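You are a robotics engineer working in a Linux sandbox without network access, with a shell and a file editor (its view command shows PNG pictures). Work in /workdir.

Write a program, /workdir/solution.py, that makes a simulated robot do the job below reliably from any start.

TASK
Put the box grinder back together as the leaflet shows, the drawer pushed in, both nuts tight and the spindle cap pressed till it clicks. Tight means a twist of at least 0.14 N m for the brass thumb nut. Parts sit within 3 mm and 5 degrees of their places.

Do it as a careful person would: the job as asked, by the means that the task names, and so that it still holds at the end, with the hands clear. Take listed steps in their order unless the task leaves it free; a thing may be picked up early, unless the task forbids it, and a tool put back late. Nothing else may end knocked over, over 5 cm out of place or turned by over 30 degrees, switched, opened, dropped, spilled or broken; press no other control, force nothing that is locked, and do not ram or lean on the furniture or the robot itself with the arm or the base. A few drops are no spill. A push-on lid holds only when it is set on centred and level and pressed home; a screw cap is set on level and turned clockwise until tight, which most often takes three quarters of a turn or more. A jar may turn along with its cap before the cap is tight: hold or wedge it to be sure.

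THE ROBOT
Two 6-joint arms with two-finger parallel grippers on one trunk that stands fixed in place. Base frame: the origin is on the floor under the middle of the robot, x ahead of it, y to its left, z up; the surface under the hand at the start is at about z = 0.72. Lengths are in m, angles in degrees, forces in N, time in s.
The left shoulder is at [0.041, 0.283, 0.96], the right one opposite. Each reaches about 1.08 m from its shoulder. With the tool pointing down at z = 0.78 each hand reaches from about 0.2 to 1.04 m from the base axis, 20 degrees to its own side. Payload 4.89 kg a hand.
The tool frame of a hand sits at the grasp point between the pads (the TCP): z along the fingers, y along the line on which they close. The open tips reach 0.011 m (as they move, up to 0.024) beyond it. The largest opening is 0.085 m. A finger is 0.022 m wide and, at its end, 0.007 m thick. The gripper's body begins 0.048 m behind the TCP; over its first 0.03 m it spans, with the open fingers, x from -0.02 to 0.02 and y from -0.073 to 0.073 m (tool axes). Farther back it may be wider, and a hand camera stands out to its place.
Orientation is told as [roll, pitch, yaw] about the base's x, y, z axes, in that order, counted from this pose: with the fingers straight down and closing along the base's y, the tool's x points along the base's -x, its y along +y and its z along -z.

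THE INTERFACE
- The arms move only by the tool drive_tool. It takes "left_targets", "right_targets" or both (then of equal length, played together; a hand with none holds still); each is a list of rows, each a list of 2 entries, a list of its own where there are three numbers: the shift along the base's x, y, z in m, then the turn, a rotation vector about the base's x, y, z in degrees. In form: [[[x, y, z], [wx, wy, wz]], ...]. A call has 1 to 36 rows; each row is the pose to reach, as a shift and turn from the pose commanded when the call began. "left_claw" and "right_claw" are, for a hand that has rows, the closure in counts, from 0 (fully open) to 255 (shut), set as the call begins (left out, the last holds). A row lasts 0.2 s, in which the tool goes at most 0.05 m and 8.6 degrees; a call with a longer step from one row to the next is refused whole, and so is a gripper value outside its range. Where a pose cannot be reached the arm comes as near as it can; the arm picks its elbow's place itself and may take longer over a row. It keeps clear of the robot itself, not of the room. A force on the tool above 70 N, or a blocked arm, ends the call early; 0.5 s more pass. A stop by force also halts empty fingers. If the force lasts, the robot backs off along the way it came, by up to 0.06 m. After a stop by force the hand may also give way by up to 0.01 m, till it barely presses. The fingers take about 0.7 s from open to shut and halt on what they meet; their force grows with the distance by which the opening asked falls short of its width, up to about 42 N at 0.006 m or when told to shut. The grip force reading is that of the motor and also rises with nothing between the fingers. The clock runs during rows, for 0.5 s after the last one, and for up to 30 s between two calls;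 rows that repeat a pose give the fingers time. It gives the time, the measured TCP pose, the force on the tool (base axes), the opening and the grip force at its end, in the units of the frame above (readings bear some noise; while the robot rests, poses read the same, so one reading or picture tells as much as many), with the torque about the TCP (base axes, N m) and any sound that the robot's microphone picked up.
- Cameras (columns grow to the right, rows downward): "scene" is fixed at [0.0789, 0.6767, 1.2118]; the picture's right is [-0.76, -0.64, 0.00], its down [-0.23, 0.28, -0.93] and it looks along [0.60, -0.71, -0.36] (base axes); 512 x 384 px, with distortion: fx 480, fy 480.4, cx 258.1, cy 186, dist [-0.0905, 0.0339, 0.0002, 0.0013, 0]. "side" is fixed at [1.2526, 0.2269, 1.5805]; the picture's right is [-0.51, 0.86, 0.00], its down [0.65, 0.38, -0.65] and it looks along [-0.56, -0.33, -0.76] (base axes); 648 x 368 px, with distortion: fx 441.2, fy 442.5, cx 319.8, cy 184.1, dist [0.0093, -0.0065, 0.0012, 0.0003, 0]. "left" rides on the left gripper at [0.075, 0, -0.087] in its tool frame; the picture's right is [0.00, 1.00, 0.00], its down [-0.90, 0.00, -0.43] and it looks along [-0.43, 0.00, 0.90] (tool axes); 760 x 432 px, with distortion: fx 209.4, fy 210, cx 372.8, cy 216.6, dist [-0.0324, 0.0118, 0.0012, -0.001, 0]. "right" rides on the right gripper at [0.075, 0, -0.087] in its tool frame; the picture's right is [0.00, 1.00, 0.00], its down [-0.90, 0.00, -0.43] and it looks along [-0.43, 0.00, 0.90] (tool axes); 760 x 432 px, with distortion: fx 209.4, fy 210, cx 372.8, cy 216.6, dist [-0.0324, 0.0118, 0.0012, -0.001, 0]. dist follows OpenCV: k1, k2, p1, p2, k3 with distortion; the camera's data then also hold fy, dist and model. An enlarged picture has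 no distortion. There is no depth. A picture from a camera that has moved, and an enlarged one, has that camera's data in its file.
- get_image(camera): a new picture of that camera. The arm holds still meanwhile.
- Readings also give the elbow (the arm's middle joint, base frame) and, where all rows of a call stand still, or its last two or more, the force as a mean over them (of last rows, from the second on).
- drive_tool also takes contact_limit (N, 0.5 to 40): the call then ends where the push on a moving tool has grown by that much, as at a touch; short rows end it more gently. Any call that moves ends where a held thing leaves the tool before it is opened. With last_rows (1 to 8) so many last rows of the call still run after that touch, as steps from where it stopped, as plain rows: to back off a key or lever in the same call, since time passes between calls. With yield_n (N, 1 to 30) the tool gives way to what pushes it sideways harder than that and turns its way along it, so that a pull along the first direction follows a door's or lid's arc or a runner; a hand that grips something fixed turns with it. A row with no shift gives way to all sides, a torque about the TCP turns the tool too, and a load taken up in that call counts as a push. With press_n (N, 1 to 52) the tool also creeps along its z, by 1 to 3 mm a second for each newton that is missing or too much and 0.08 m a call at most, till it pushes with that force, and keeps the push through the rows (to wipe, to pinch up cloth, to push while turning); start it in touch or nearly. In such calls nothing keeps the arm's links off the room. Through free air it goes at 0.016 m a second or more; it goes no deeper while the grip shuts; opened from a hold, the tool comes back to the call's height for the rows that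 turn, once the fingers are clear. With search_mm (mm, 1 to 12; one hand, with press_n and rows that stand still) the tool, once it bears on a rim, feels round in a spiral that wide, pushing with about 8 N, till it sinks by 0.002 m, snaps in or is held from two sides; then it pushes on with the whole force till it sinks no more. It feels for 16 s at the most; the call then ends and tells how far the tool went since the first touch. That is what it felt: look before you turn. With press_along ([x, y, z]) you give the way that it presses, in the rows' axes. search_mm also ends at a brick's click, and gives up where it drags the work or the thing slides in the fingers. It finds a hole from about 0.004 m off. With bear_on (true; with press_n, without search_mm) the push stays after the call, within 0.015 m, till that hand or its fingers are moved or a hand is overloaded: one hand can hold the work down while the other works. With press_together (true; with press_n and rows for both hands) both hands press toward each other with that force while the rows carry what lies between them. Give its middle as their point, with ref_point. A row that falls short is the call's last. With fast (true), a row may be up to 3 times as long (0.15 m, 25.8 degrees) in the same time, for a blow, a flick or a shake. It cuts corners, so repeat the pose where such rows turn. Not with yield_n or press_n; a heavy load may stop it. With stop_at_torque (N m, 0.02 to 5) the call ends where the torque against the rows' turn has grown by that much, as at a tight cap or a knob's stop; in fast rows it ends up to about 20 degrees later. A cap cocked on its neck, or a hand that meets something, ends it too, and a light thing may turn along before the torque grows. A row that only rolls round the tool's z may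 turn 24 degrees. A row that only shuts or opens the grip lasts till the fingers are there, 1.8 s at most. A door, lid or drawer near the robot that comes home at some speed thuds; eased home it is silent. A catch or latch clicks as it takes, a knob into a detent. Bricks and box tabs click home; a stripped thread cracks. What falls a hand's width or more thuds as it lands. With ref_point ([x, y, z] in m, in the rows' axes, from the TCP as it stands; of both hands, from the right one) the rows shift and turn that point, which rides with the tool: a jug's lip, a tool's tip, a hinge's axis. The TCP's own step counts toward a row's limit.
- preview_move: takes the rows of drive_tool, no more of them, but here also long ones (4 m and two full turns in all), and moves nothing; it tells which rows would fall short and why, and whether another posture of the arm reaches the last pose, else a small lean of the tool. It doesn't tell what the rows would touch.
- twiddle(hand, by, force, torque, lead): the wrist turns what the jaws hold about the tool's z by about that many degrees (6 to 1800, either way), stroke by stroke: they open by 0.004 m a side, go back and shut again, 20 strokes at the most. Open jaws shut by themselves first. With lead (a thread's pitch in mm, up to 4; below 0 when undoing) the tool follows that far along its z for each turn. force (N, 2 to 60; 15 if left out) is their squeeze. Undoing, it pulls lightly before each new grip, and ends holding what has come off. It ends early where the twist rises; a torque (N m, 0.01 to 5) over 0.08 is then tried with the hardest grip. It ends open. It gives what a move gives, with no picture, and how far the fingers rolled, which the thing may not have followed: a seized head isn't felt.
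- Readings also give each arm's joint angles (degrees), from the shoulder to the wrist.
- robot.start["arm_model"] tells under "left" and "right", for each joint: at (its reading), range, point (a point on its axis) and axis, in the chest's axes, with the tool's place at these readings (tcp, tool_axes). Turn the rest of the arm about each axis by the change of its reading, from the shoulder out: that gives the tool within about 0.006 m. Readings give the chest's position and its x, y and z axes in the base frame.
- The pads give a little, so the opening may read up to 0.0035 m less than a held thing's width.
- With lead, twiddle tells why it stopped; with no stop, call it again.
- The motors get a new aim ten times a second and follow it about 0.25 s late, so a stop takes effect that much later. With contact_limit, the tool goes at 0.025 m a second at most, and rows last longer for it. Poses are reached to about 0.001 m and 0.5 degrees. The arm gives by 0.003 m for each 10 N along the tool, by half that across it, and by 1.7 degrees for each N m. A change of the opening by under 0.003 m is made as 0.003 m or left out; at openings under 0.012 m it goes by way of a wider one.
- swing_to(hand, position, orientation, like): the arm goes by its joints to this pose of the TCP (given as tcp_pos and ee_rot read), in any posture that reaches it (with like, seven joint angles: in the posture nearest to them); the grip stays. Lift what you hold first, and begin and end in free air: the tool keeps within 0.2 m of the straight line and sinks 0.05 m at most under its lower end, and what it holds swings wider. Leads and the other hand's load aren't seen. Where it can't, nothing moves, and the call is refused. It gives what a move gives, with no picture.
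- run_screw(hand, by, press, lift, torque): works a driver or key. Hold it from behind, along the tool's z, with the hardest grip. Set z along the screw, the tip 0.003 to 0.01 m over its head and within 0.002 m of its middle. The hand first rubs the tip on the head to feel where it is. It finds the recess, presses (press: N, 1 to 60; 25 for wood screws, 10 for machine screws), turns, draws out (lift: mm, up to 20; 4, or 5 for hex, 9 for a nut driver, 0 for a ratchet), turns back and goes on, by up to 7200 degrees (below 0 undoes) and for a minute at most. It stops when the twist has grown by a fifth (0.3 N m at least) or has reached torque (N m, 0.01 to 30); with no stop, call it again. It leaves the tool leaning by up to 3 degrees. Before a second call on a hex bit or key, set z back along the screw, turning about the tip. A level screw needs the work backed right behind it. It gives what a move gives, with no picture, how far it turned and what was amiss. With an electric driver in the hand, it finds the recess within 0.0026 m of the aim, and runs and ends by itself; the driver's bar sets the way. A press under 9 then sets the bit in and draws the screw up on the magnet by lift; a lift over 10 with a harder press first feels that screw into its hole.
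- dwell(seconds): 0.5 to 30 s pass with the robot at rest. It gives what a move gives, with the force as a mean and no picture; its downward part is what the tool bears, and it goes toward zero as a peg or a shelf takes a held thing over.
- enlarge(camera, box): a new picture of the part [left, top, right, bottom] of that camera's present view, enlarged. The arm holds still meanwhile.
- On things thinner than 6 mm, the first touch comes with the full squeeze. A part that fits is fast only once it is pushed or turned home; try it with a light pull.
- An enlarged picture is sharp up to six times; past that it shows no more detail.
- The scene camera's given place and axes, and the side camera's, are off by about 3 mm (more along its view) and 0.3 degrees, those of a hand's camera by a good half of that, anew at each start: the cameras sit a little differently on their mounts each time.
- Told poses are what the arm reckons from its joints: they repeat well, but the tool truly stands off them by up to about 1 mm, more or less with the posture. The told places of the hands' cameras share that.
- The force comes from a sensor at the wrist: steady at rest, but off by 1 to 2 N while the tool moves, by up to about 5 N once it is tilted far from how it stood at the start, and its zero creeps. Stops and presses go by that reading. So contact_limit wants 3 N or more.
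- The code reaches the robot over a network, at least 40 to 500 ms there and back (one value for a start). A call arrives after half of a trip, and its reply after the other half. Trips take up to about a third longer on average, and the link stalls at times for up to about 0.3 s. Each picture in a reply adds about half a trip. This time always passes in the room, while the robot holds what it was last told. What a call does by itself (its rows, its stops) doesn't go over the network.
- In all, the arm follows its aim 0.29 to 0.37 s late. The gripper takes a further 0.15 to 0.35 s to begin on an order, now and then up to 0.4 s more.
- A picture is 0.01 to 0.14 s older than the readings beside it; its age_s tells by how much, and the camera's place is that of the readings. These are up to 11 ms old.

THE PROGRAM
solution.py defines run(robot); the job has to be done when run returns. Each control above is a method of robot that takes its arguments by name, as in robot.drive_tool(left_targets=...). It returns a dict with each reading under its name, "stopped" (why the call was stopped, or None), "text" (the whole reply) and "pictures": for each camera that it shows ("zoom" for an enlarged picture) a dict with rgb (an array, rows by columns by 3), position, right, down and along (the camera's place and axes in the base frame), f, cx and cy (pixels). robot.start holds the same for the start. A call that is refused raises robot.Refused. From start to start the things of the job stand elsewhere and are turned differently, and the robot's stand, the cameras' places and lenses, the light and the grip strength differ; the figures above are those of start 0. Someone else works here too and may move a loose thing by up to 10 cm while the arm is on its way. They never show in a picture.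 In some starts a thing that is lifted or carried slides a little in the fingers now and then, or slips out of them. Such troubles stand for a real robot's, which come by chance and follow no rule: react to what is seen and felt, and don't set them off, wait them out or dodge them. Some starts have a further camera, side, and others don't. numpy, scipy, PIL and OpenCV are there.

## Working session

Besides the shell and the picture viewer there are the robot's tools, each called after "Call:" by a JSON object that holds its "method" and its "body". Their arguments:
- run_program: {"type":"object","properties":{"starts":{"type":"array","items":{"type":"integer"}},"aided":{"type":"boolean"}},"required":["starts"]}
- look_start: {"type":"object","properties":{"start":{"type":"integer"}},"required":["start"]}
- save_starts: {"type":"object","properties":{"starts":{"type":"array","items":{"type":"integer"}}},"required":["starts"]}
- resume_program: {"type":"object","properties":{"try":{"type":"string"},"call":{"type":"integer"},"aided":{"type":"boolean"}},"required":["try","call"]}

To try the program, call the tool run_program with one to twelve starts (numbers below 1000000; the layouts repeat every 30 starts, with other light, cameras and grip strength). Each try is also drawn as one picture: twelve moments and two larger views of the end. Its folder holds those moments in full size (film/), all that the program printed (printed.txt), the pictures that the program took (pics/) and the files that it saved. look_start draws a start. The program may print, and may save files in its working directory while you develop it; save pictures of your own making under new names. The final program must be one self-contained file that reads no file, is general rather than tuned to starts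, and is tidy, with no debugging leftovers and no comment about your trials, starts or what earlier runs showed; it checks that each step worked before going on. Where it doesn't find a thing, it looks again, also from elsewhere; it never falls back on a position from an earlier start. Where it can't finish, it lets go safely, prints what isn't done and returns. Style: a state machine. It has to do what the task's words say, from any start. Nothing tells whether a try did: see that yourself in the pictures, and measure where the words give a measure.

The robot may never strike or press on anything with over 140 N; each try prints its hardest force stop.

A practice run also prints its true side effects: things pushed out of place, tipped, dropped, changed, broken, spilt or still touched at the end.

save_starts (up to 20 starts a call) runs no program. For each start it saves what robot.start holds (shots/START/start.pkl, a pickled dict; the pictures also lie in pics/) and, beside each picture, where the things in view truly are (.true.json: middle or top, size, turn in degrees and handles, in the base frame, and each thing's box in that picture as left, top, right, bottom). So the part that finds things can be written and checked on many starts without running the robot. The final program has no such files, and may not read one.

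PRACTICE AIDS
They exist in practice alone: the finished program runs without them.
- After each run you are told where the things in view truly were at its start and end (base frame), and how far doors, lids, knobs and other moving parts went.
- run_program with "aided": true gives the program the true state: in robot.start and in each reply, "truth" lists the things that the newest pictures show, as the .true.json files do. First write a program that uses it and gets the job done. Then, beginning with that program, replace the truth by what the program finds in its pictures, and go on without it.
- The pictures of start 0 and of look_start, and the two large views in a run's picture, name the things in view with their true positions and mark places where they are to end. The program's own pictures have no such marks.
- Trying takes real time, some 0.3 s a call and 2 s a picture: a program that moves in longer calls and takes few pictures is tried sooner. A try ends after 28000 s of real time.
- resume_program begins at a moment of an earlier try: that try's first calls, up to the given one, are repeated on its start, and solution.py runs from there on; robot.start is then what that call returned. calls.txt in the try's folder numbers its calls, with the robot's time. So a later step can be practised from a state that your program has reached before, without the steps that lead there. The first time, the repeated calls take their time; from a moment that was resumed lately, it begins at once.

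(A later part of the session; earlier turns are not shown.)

View /workdir/v/ov.png

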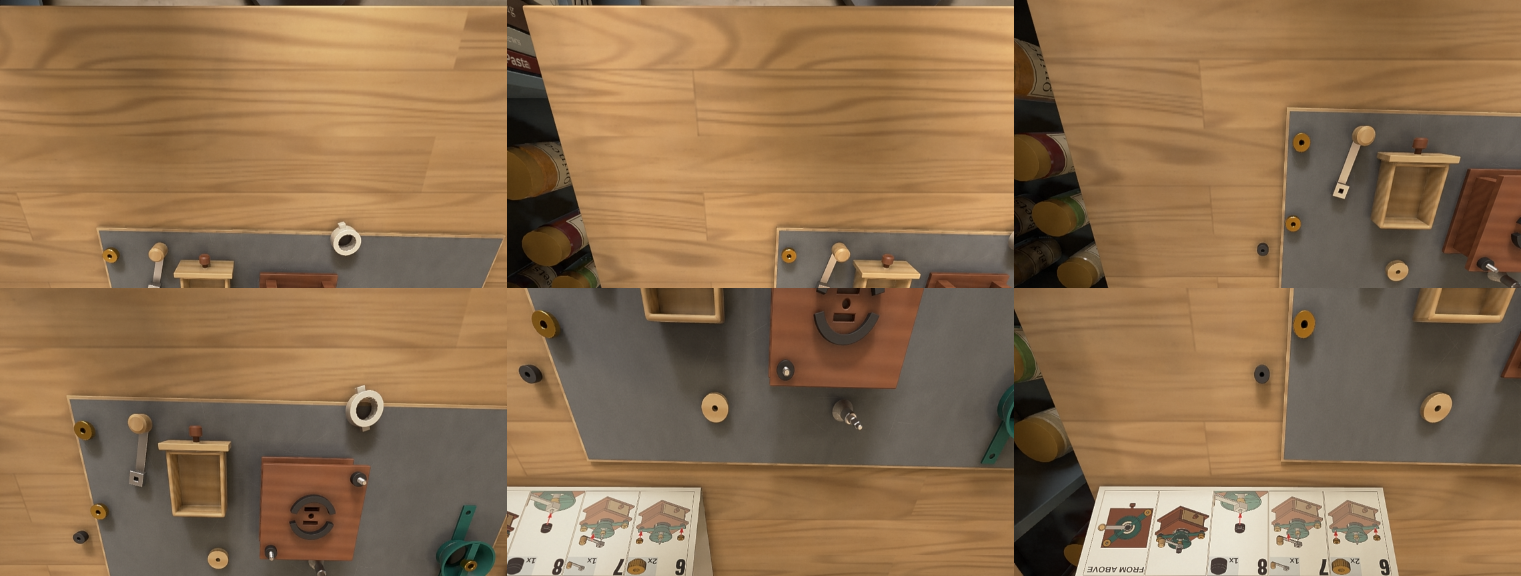

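```bash
cd /workdir && wc -l src/*.py && cat src/e_world.py
```

```text
   310 src/a_geom.py
   164 src/b_models.py
   175 src/c_vision.py
   193 src/d_arm.py
   159 src/e_world.py
   187 src/f_find.py
   248 src/g_look.py
   307 src/h_plan.py
   380 src/i_job.py
  2123 total


# ---------------------------------------------------------------- what stands where

BOARD_SIZE, BOARD_HEIGHT = np.array([.30, .62]), .009
WORK_MARGIN = .30       # nothing tall is expected within this distance of the board's ends
LINK_RADIUS, HAND_RADIUS = .048, .09


class Thing:
    def __init__(self, name):
        self.name, self.kind = name, name.split()[-1]
        self.shape = SHAPES[self.kind]
        self.host = None        # the arm that holds it, or the box that it is part of
        self.placing = None     # its pose in the host's frame, or in the base frame
        self.fast = False       # it has been pushed, turned or pressed home
        self.done = False       # it has been seen to sit in its place

    @property
    def pose(self):
        if self.host is None:
            return self.placing
        return None if self.host.pose is None else self.host.pose @ self.placing

    @pose.setter
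    def pose(self, T):
        self.placing = T if self.host is None else inv(self.host.pose) @ T

    def attach(self, host):
        T, self.host = self.pose, host
        self.pose = T

    @property
    def middle(self):
        return apply(self.pose, self.shape.middle)


class World:
    def __init__(self):
        names = ('leaflet', 'box', 'hopper', 'drawer', 'ring', 'stand', 'first nut', 'second nut', 'cap', 'crank', 'spindle')
        self.things = {name: Thing(name) for name in names}
        self.table = .72
        self.board = None                   # the pose of the work board's top
        self.clutter = np.zeros((0, 3))     # points on the cloth beside the board

    def __getitem__(self, name):
        return self.things[name]

    def off_board(self, points):
        """How far points lie outside the board's edge; negative on the board."""
        if self.board is None:
            return np.full(np.shape(points)[:-1], np.inf)
        return (np.abs(apply(inv(self.board), points)[..., :2]) - BOARD_SIZE / 2).max(-1)

    def floor(self, points, margin=0.0):
        return self.table + BOARD_HEIGHT * (self.off_board(points) < margin)

    def level_by(self, point):
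        """Correct the heights of the board and the table by a point that is known to lie on them."""
        rise = np.clip(point[2] - self.floor(point, .06), -.003, .003)
        self.table, self.board = self.table + rise, shifted(self.board, rise * Z)

    def settle(self, shape, T, shifts=np.zeros((1, 3))):
        """The shifts, with the heights at which the shape then rests on the table or board."""
        points = apply(T, shape.hull)
        points = points[points[:, 2] < points[:, 2].min() + 1.2 * BOARD_HEIGHT] + shifts[:, None]
        return shifts + (self.floor(points) - points[..., 2]).max(1)[:, None] * Z

    def resting(self, shape, T):
        return shifted(T, self.settle(shape, T)[0])

    def headroom(self, shape, T, margin=.002):
        """The gap between a shape and the table or board under it."""
        points = apply(T, shape.hull)
        return (points[:, 2] - self.floor(points, margin)).min()

    def solids(self, skip=()):
        """Shapes and poses of the things that stand about, without these and whatever is being carried."""
        carried = [t for t in self.things.values() if isinstance(t.host, Arm)]
        return [(t.shape, t.pose) for t in self.things.values()
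                if t.pose is not None and t not in (*skip, *carried) and t.host not in carried]


class Room:
    """The free room around the things as they stand now."""

    def __init__(self, world, skip=()):
        self.world = world
        solids = world.solids(skip)
        self.points = np.vstack([world.clutter] + [apply(T, shape.skin) for shape, T in solids])
        self.walls = [(shape, inv(T)) for shape, T in solids if shape.radius > .2]

    def gap_to(self, shape, T, most=.03):
        """The gap between a shape and the things."""
        q = apply(inv(T), self.points)
        q = q[((q > shape.hull.min(0) - most) & (q < shape.hull.max(0) + most)).all(1)]
        gaps = [wall.distance(apply(back @ T, shape.hull)).min() for wall, back in self.walls]
        return min(gaps + [shape.distance(q).min(initial=most)])

    def gap(self, arm, T, width, most=.03):
        """The gap between the things and the arm at a tool pose; negative if it is out of reach."""
        posture = arm.posture(T)
        if posture is None:
            return -1.0
        world, links = self.world, posture[1]
        gaps = [self.gap_to(gripper_shape(round(width / MM)), T, most), links[:, 2].min() - LINK_RADIUS - world.table - BOARD_HEIGHT]
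        gaps.append(np.linalg.norm(arm.bones(T)[:, None] - arm.neighbour, axis=2).min() - 2 * HAND_RADIUS)
        if world.board is not None:
            beside = np.abs(apply(inv(world.board), links[links[:, 2] < world.table + .4])[:, 1])
            gaps.append(BOARD_SIZE[1] / 2 + WORK_MARGIN - beside.max(initial=0))
        tall = self.points[self.points[:, 2] > links[:, 2].min() - LINK_RADIUS - most]
        for a, b in itertools.pairwise(links):
            s = np.clip((tall - a) @ (b - a) / ((b - a) @ (b - a)), 0, 1)
            gaps.append(np.linalg.norm(tall - a - s[:, None] * (b - a), axis=1).min(initial=1) - LINK_RADIUS)
        return min(gaps)

    def route(self, arm, goal, width):
        """A path to the goal that keeps clear of everything; None if there is none."""
        world, start = self.world, arm.aim

        def gap(T):
            gaps = [self.gap(arm, T, width), world.headroom(gripper_shape(round(width / MM)), T)]
            if arm.held:
                gaps += [self.gap_to(arm.held.shape, T @ arm.held.placing), world.headroom(arm.held.shape, T @ arm.held.placing)]
            return min(gaps)

        def raised(T, height, back):
            toward = unit((arm.base - T[:3, 3]) * [1, 1, 0])
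            for pull in np.arange(back, .3, .02):
                above = shifted(T, toward * pull + Z * max(0, height - T[2, 3]))
                if arm.reaches(shifted(above, -.005 * toward)):
                    break
            return above

        if not arm.reaches(goal):
            return None
        ends = [(T[:3, 3], gap(T)) for T in (start, goal)]
        far = np.hypot(*(goal - start)[:2, 3]) > .1 and not arm.held
        heights = [h for h in (0, .06, .09, .12, .15, .18, .22, .26, .32) if h > .14 or not far]
        for wanted, back, height in itertools.product((.018, .008), (0, .06, .15), heights):
            stations = [start, raised(start, world.table + height, back), raised(goal, world.table + height, back), goal]
            legs = [arm.line(a, b) for a, b in itertools.pairwise(stations) if not np.allclose(a, b, atol=1e-5)]
            if not all(legs):
                continue
            path = [T for leg in legs for T in leg]
            probes = path + [mean_pose(pair) for pair in itertools.pairwise([start] + path)]
            if all(gap(T) > min([wanted] + [g - .002 + .15 * np.linalg.norm(T[:3, 3] - p) for p, g in ends]) for T in probes):
                return [T for leg in legs for T in leg + leg[-1:]]
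        return None


def travel(world, arm, goal, opening=None):
    """Take a hand to a pose through free air."""
    path = Room(world).route(arm, goal, max(arm.width, opening or 0))
    if path is None:
        raise Trouble(f'the {arm.name} arm finds no free way')
    stopped = arm.follow(path or [goal], opening=opening)
    if stopped:
        raise Trouble(f'the {arm.name} arm was stopped on its way: {stopped}')
```

```bash
cd /workdir && cat src/i_job.py
```

```text
# ---------------------------------------------------------------- the job

ORDER = ('drawer', 'ring', 'spindle', 'hopper', 'first nut', 'second nut', 'crank', 'cap')
FASTENED = ('drawer', 'nut', 'cap')     # parts that need more than being set in their places
MOST_EFFORTS = 14       # picks and troubles with any one part
PITCH = 1.0             # of the studs' thread, mm
RING_NUDGE = MM * np.array([-.4, .3, 0])      # where the collar's bore lies from where the hand's camera sees it, in the tool frame
NUT_TORQUE = .2
NUT_LOOSE = .026        # the opening at which the fingers go round a nut, clear of the hopper
State = enum.Enum('State', 'SURVEY CHOOSE PICK CARRY SET_DOWN INSERT FASTEN VERIFY ALIGN INSPECT RECOVER GIVE_UP FINISH END')


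class Job:
    """A state machine: each state is a method that returns the next state, or raises Trouble."""

    def __init__(self, robot):
        self.robot, self.world = robot, World()
        self.arms = [Arm(robot, 'left'), Arm(robot, 'right')]
        self.lookout = Lookout(robot, self.world, self.arms)
        self.planner = Planner(self.world, self.arms)
        self.box = self.world['box']
        self.arm, self.thing, self.goal = self.arms[0], None, None
        self.clear = None       # while the hand is among things, the free pose that it came from
        self.failed = None      # the state in which the last trouble came up
        self.efforts = collections.Counter()
        self.shunned = []       # holds that did not work with the present part
        self.mishaps = 0        # with the present grip
        self.aligned = False    # the crank has been seen to point the way that the leaflet shows

    def run(self):
        state = State.SURVEY
        while state is not State.END:
            try:
                state = getattr(self, state.name.lower())()
            except (Trouble, self.robot.Refused) as trouble:
                print(f'{state.name.lower()}: {trouble}')
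                self.efforts[self.thing] += 1
                hopeless = isinstance(trouble, Lost) or self.efforts[self.thing] > MOST_EFFORTS
                last_steps = {State.GIVE_UP: State.FINISH, State.FINISH: State.END}
                self.failed, state = state, last_steps.get(state, State.GIVE_UP if hopeless else State.RECOVER)

    # ------------------------------------------------------------ states

    def survey(self):
        """Find the work board and all the parts."""
        for _ in range(3):
            missing = self.lookout.survey()
            if not missing:
                self.lookout.locate(self.box)
                self.world.level_by(self.box.pose[:3, 3])
                return State.CHOOSE
        raise Lost('not found: ' + ', '.join(missing))

    def choose(self):
        """Settle on the next part, or on the box if that stands badly, and measure where it is."""
        thing = next((self.world[name] for name in ORDER if not self.world[name].done), None)
        if thing is None:
            return State.INSPECT if self.aligned else State.ALIGN
        if self.efforts[self.box] < 5 and self.planner.box_should_move():
            thing = self.box
        if thing is not self.thing:
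            self.thing, self.shunned = thing, []
        if self.efforts[thing] > MOST_EFFORTS:
            return State.GIVE_UP
        if thing.host is self.box and thing.kind in FASTENED:
            return State.FASTEN
        if thing.kind == 'crank' and thing.host is None:
            self.lookout.find_square()
        if thing.host is None and (thing is not self.box or self.efforts[thing]):
            self.lookout.locate(thing)
        return State.PICK

    def pick(self):
        thing = self.thing
        self.efforts[thing] += 1
        arm, i, thing.pose = self.planner.plan_pick(thing, self.shunned)
        self.arm, hold = self.lookout.use(arm), holds_of(thing.kind)[i]
        self.approach(thing.pose @ hold.tool @ pose(-APPROACH * Z), opening_for(hold.width))
        if not self.lookout.recheck(arm, thing):
            raise Trouble(f'the {thing.name} is no longer where it was')
        self.shunned.append((arm, i))
        grasp = thing.pose @ hold.tool
        self.go(grasp @ pose(-.025 * Z))
        self.go(grasp, contact_limit=6)
        miss = apply(inv(grasp), arm.pose[:3, 3]) * [1, 0, 1]
        arm.set_opening(0)
        if abs(arm.width - hold.width + .0015) > .003:
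            raise Trouble(f'the fingers did not close on the {thing.name}')
        self.shunned.pop()
        lift = .01 if thing is self.box else SEATS[thing.kind].lead * MM if thing.host else LIFT
        arm.held, thing.host, thing.placing = thing, arm, shifted(inv(hold.tool), -miss)
        self.clear, self.mishaps = shifted(arm.aim, lift * Z), 0
        self.go(self.clear, contact_limit=25 if thing is self.box else 8)
        self.clear = None
        return State.CARRY

    def carry(self):
        """Bring the held part to its place on the box if the grip allows that, else to where it can be gripped anew."""
        arm = self.arm
        self.goal = self.planner.plan_place(arm, self.lookout.check_grip(arm) and self.mishaps < 3)
        if self.goal.host and not self.lookout.sight_box(arm, self.tool_for(self.goal.pose())[:3, :3]):
            self.lookout.locate(self.box)
            raise Trouble('the box was no longer where it had been')
        self.approach(self.tool_for(self.goal.pose(1)))
        return State.INSERT if self.goal.host else State.SET_DOWN

    def set_down(self):
        arm, thing = self.arm, self.thing
        self.lookout.check_grip(arm)
        self.lower(self.world.headroom(thing.shape, thing.pose))
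        if thing is self.box:
            self.lookout.locate(thing)
        return State.CHOOSE

    def insert(self):
        arm, thing = self.arm, self.thing
        planned = apply(thing.placing, thing.shape.hull)
        self.lookout.recheck(arm, self.box, (.4, .4, .3, .15, .15, .3))
        if not self.lookout.check_grip(arm) or np.abs(apply(thing.placing, thing.shape.hull) - planned).max() > .002:
            raise Trouble(f'the {thing.name} has slid in the fingers')
        self.clear, arm.heard_click = self.tool_for(self.goal.pose(1)), False
        if not (self.slide_in() if thing.kind == 'drawer' else self.sink_in()):
            raise Trouble(f'the {thing.name} does not go in')
        if thing.kind != 'nut':
            self.let_go(self.box)
            thing.placing[2, 3] = max(thing.placing[2, 3], self.goal.placing[2, 3])
        return State.FASTEN if thing.kind in FASTENED else State.VERIFY

    def fasten(self):
        dict(drawer=self.push_drawer, nut=self.tighten_nut, cap=self.press_cap)[self.thing.kind]()
        return State.VERIFY

    def verify(self):
        """See that the part sits in its place."""
        arm, thing, lookout = self.arm, self.thing, self.lookout
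        plain = thing.kind not in FASTENED and lookout.recheck(arm, self.box) and lookout.recheck(arm, thing) and sits(thing)
        if not (plain or lookout.inspect(thing) or lookout.inspect(thing)):
            thing.attach(None)
            raise Trouble(f'the {thing.name} does not show on the box')
        LOG('placed', thing.name, PS(thing.placing))
        if not sits(thing) or thing.kind in FASTENED and not thing.fast:
            raise Trouble(f'the {thing.name} is not yet home')
        thing.done = True
        return State.CHOOSE

    def align(self):
        """Turn the crank till it points the way that the leaflet shows."""
        self.thing = crank = self.world['crank']
        self.lookout.find_crank()
        off = heading(crank.placing[:3, 0])
        self.aligned = abs(off) < 2.5
        if not self.aligned:
            self.efforts[crank] += 1
            self.lead_crank(np.clip(-off, -70, 70))
        return State.CHOOSE if self.efforts[crank] <= MOST_EFFORTS else State.GIVE_UP

    def inspect(self):
        """The drawer is the only part that nothing holds: see that it has stayed in."""
        self.thing = drawer = self.world['drawer']
        drawer.done = not self.lookout.inspect(drawer) or sits(drawer)
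        return State.FINISH if drawer.done else State.CHOOSE

    def recover(self):
        """Get the hand free, and go on from how things now stand."""
        thing = self.thing
        self.withdraw()
        if thing is None:
            return State.SURVEY
        if self.arm.held:
            self.mishaps += 1
            return State.CARRY
        if thing.host is None and self.failed is State.INSERT:
            thing.attach(self.box)
        if thing.host is self.box and self.failed in (State.PICK, State.INSERT, State.FASTEN):
            return State.VERIFY
        if thing.host is None and thing.pose is not None:
            thing.pose = self.world.resting(thing.shape, thing.pose)
        return State.CHOOSE

    def give_up(self):
        """Put down whatever is held."""
        arm = self.arm
        self.withdraw()
        if arm.held:
            with contextlib.suppress(Trouble):
                self.approach(self.tool_for(self.planner.plan_place(arm, False).pose(1)))
        if arm.held:
            self.lower(self.world.headroom(arm.held.shape, arm.held.pose))
        return State.FINISH

    def finish(self):
        undone = [name for name in ORDER if not self.world[name].done] + ['the turn of the crank'] * (not self.aligned)
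        print('not done: ' + ', '.join(undone) if undone else 'the grinder is together')
        for arm in self.arms:
            self.lookout.park(arm)
        return State.END

    # ------------------------------------------------------------ putting in

    def shortfall(self):
        """How far the held part still has to go into its seat, in mm."""
        LOG('short', self.thing.name, DS(self.goal.pose(), self.thing.pose), self.arm.force)
        return (self.goal.placing - inv(self.box.pose) @ self.thing.pose)[:3, 3] @ SEATS[self.thing.kind].way / MM

    def slide_in(self):
        """Bring the drawer up to the opening, try it a little to all sides if it butts, and let the walls guide it."""
        arm, seat, axes = self.arm, SEATS['drawer'], self.box.pose[:3, :3] * MM
        before = self.tool_for(self.box.pose @ pose(MM * (seat.places[0] - (seat.entry + 4) * Y)))
        self.go(shifted(before, axes @ (1.5 * Z)), contact_limit=4)
        for side, up in ((0, 0), (.8, 0), (-.8, 0), (0, -.9), (0, .9), (1.4, -.6), (-1.4, -.6)):
            self.go(shifted(before, axes @ [side, 0, up]), speed=.02)
            if not arm.move(shifted(arm.aim, axes @ (14 * Y)), speed=.005, contact_limit=4.5, yield_n=2):
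                arm.move(shifted(arm.aim, axes @ (self.shortfall() * Y)), speed=.015, contact_limit=7, yield_n=2)
                return self.shortfall() < seat.short
            self.shortfall()
        return False

    def sink_in(self):
        """Lower the held part into its seat. Where it bears on a rim, try it a little to all sides, then feel round for the way in."""
        arm, seat, up = self.arm, SEATS[self.thing.kind], self.box.pose[:3, 2] * MM
        home, left = self.tool_for(self.goal.pose()), seat.entry + 2
        if self.thing.kind == 'ring':
            home = home @ pose(RING_NUDGE)
        for size, way in [(0, 0)] + [(size, way) for size in (.6, 1.1) for way in range(0, 720, 144)]:
            aim = shifted(home, size * MM * turn((way + 72 * size) * Z) @ X)
            self.go(shifted(aim, (left + 2) * up), contact_limit=8)
            arm.move(shifted(aim, -up), speed=.007, contact_limit=4)
            left = self.shortfall()
            if left <= seat.short:
                return True
        for force in (8, 12, 18):
            self.hold_still(press_n=force, search_mm=3, press_along=unit(-up).tolist())
            if self.shortfall() > seat.short:
                arm.move(shifted(arm.aim, -(self.shortfall() + 1) * up), speed=.007, contact_limit=4)
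            if self.shortfall() <= seat.short:
                return True
        return False

    # ------------------------------------------------------------ fastening

    def push_drawer(self):
        """Push on the knob with the shut fingers."""
        drawer = self.thing
        out = max(0, SEATS['drawer'].places[0][1] - drawer.placing[1, 3] / MM)
        touch = pose(MM * (SEATS['drawer'].places[0] + np.array([0, -KNOB_END - 11, 16])) + tip_reach(0) * Z)
        tool, = self.take_up([[touch @ pose(R=turn(yaw * Z) @ DOWN)] for yaw in (90, 270)], 0, MM * np.array([0, -out - 12, 50]))
        way = self.box.pose[:3, 1] * MM
        self.go(shifted(tool, -(out + 12) * way), contact_limit=5)
        self.go(shifted(tool, -4 * way), contact_limit=5)
        self.arm.move(shifted(tool, 2.5 * way), speed=.005, contact_limit=3)
        LOG('pushed', DS(tool, self.arm.pose), self.arm.force)
        drawer.placing, drawer.fast = pose(np.array(SEATS['drawer'].places[0]) * MM), True
        self.go(shifted(tool, -10 * way))
        self.leave(shifted(tool, .07 * Z - 10 * way))
        self.arm.set_opening(OPEN)

    def tighten_nut(self):
        """Turn it down stroke by stroke, till two fresh grips in a row meet the torque."""
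        nut, hold, seat = self.thing, holds_of('nut')[0], SEATS['nut']
        if not self.arm.held:
            tools = [[pose(nut.placing[:3, 3], turn(yaw * Z)) @ hold.tool] for yaw in seat.yaws]
            self.go(*self.take_up(tools, opening_for(hold.width), APPROACH * Z), contact_limit=5)
        arm = self.arm
        nut.attach(self.box)
        arm.held = None
        yaw = heading((inv(self.box.pose) @ arm.aim @ inv(hold.tool))[:3, 0])
        nut.placing = pose(nut.placing[:3, 3], turn(yaw * Z))
        home, met = seat.places[0][2] * MM, 0
        start, end = self.planner.plan_sweep(arm, nut, shifted(nut.pose, (home - nut.placing[2, 3]) * Z) @ hold.tool, NUT_LOOSE)
        for _ in range(int(8 * 360 / (end - start))):
            arm.roll(nut.pose @ hold.tool, start, NUT_LOOSE)
            stopped = arm.roll(nut.pose @ hold.tool, end, 0, stop_at_torque=NUT_TORQUE)
            if abs(arm.width - hold.width) > .003:
                raise Trouble(f'the fingers did not close on the {nut.name}')
            met = met + 1 if 'torque' in (stopped or '') else 0
            LOG('stroke', start, end, met, arm.force, arm.width)
            nut.fast = met == 2
            if nut.fast:
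                break
            nut.placing[2, 3] = max(home, nut.placing[2, 3] - PITCH * MM * (end - start) / 360)
        arm.set_opening(NUT_LOOSE)
        self.leave(arm.aim @ pose(-APPROACH * Z))

    def press_cap(self):
        """Press on its top with the shut fingers."""
        cap = self.thing
        top = cap.placing[:3, 3] + CAP_HEIGHT * MM * Z + tip_reach(0) * Z
        tool, = self.take_up([[pose(top, turn(yaw * Z) @ DOWN)] for yaw in range(0, 360, 15)], 0, .03 * Z)
        arm = self.arm
        arm.move(tool, contact_limit=4)
        for rows, force in ((15, 40), (30, 52)):
            self.hold_still(rows, press_n=force)
            LOG('pressed', DS(tool, self.arm.pose), self.arm.force)
            cap.fast = any(arm.heard_click for arm in self.arms)
            if cap.fast:
                break
        cap.placing[2, 3] = SEATS['cap'].places[0][2] * MM
        self.leave(shifted(arm.aim, APPROACH * Z))
        arm.set_opening(OPEN)

    def lead_crank(self, swing):
        """Lead the knob round between loose fingers. Shutting them at the end sets it exactly."""
        crank = self.thing
        hub, width = crank.placing[:3, 3], GRIPS['crank'][1].width * MM
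        level = pose(hub, turn(heading(crank.placing[:3, 0]) * Z))
        tools = [level @ hold.tool for hold in holds_of('crank') if hold.width == width and hold.cost < 3 and abs(hold.tool[1, 1]) > .99]
        arcs = [[turned(tool, turn(a * Z), hub) for a in np.linspace(0, swing, int(abs(swing) / 5) + 2)] for tool in tools]
        arc = self.take_up(arcs, opening_for(width), APPROACH * Z)
        self.go(arc[0], contact_limit=5)
        self.clear = shifted(arc[-1], APPROACH * Z)
        if self.arm.follow(arc + arc[-1:], contact_limit=6):
            raise Trouble('the crank does not turn')
        self.arm.set_opening(width - .002)
        self.arm.set_opening(opening_for(width))
        crank.placing = turned(crank.placing, turn(swing * Z), hub)
        self.leave(self.clear)

    # ------------------------------------------------------------ small moves

    def tool_for(self, T):
        """The tool pose that has the held thing at T."""
        return T @ inv(self.arm.held.placing)

    def go(self, T, **options):
        stopped = self.arm.move(T, **options)
        if stopped:
            raise Trouble(f'the {self.arm.name} arm was stopped: {stopped}')

    def hold_still(self, rows=2, **options):
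        return self.arm.follow([self.arm.aim] * rows, **options)

    def approach(self, T, opening=None):
        travel(self.world, self.arm, T, opening)
        self.clear = T

    def leave(self, T):
        self.go(T, speed=.08)
        self.clear = None

    def take_up(self, paths, opening, away):
        """Bring a hand near the start of the handiest of some tool paths, given in the box's frame, and return that path."""
        arm, path = self.planner.plan_reach(self.arm, self.thing, paths, opening, away)
        self.arm = self.lookout.use(arm)
        self.approach(self.box.pose @ shifted(path[0], away), opening)
        return [self.box.pose @ T for T in path]

    def let_go(self, host):
        arm = self.arm
        arm.held.attach(host)
        arm.held = None
        arm.set_opening(opening_for(arm.width))
        self.leave(arm.aim @ pose(-APPROACH * Z))

    def lower(self, height):
        """Set the held thing down on what lies about this far below it."""
        arm, thing, start = self.arm, self.arm.held, self.arm.aim
        height = min(height, self.world.headroom(gripper_shape(round(arm.width / MM)), start) - .002)
        if height < .005 or not arm.move(shifted(start, (.004 - height) * Z), contact_limit=4):
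            arm.move(shifted(start, -(height + .002) * Z), speed=.005, contact_limit=3)
        self.let_go(None)
        thing.pose = self.world.resting(thing.shape, thing.pose)

    def withdraw(self):
        """Take the hand straight back to where it was last free. A part that sticks is left where it is."""
        arm, clear = self.arm, self.clear
        self.clear = None
        if arm.held and clear is not None and arm.move(clear, contact_limit=25 if arm.held is self.box else 8):
            near_box = np.linalg.norm((arm.held.middle - self.box.middle)[:2]) < .1 and arm.held is not self.box
            self.let_go(self.box if near_box else None)
        elif not arm.held and clear is not None:
            arm.set_opening(opening_for(arm.width))
            arm.move(clear, contact_limit=8)
        if not arm.held:
            arm.set_opening(OPEN)


def run(robot):
    Job(robot).run()
```

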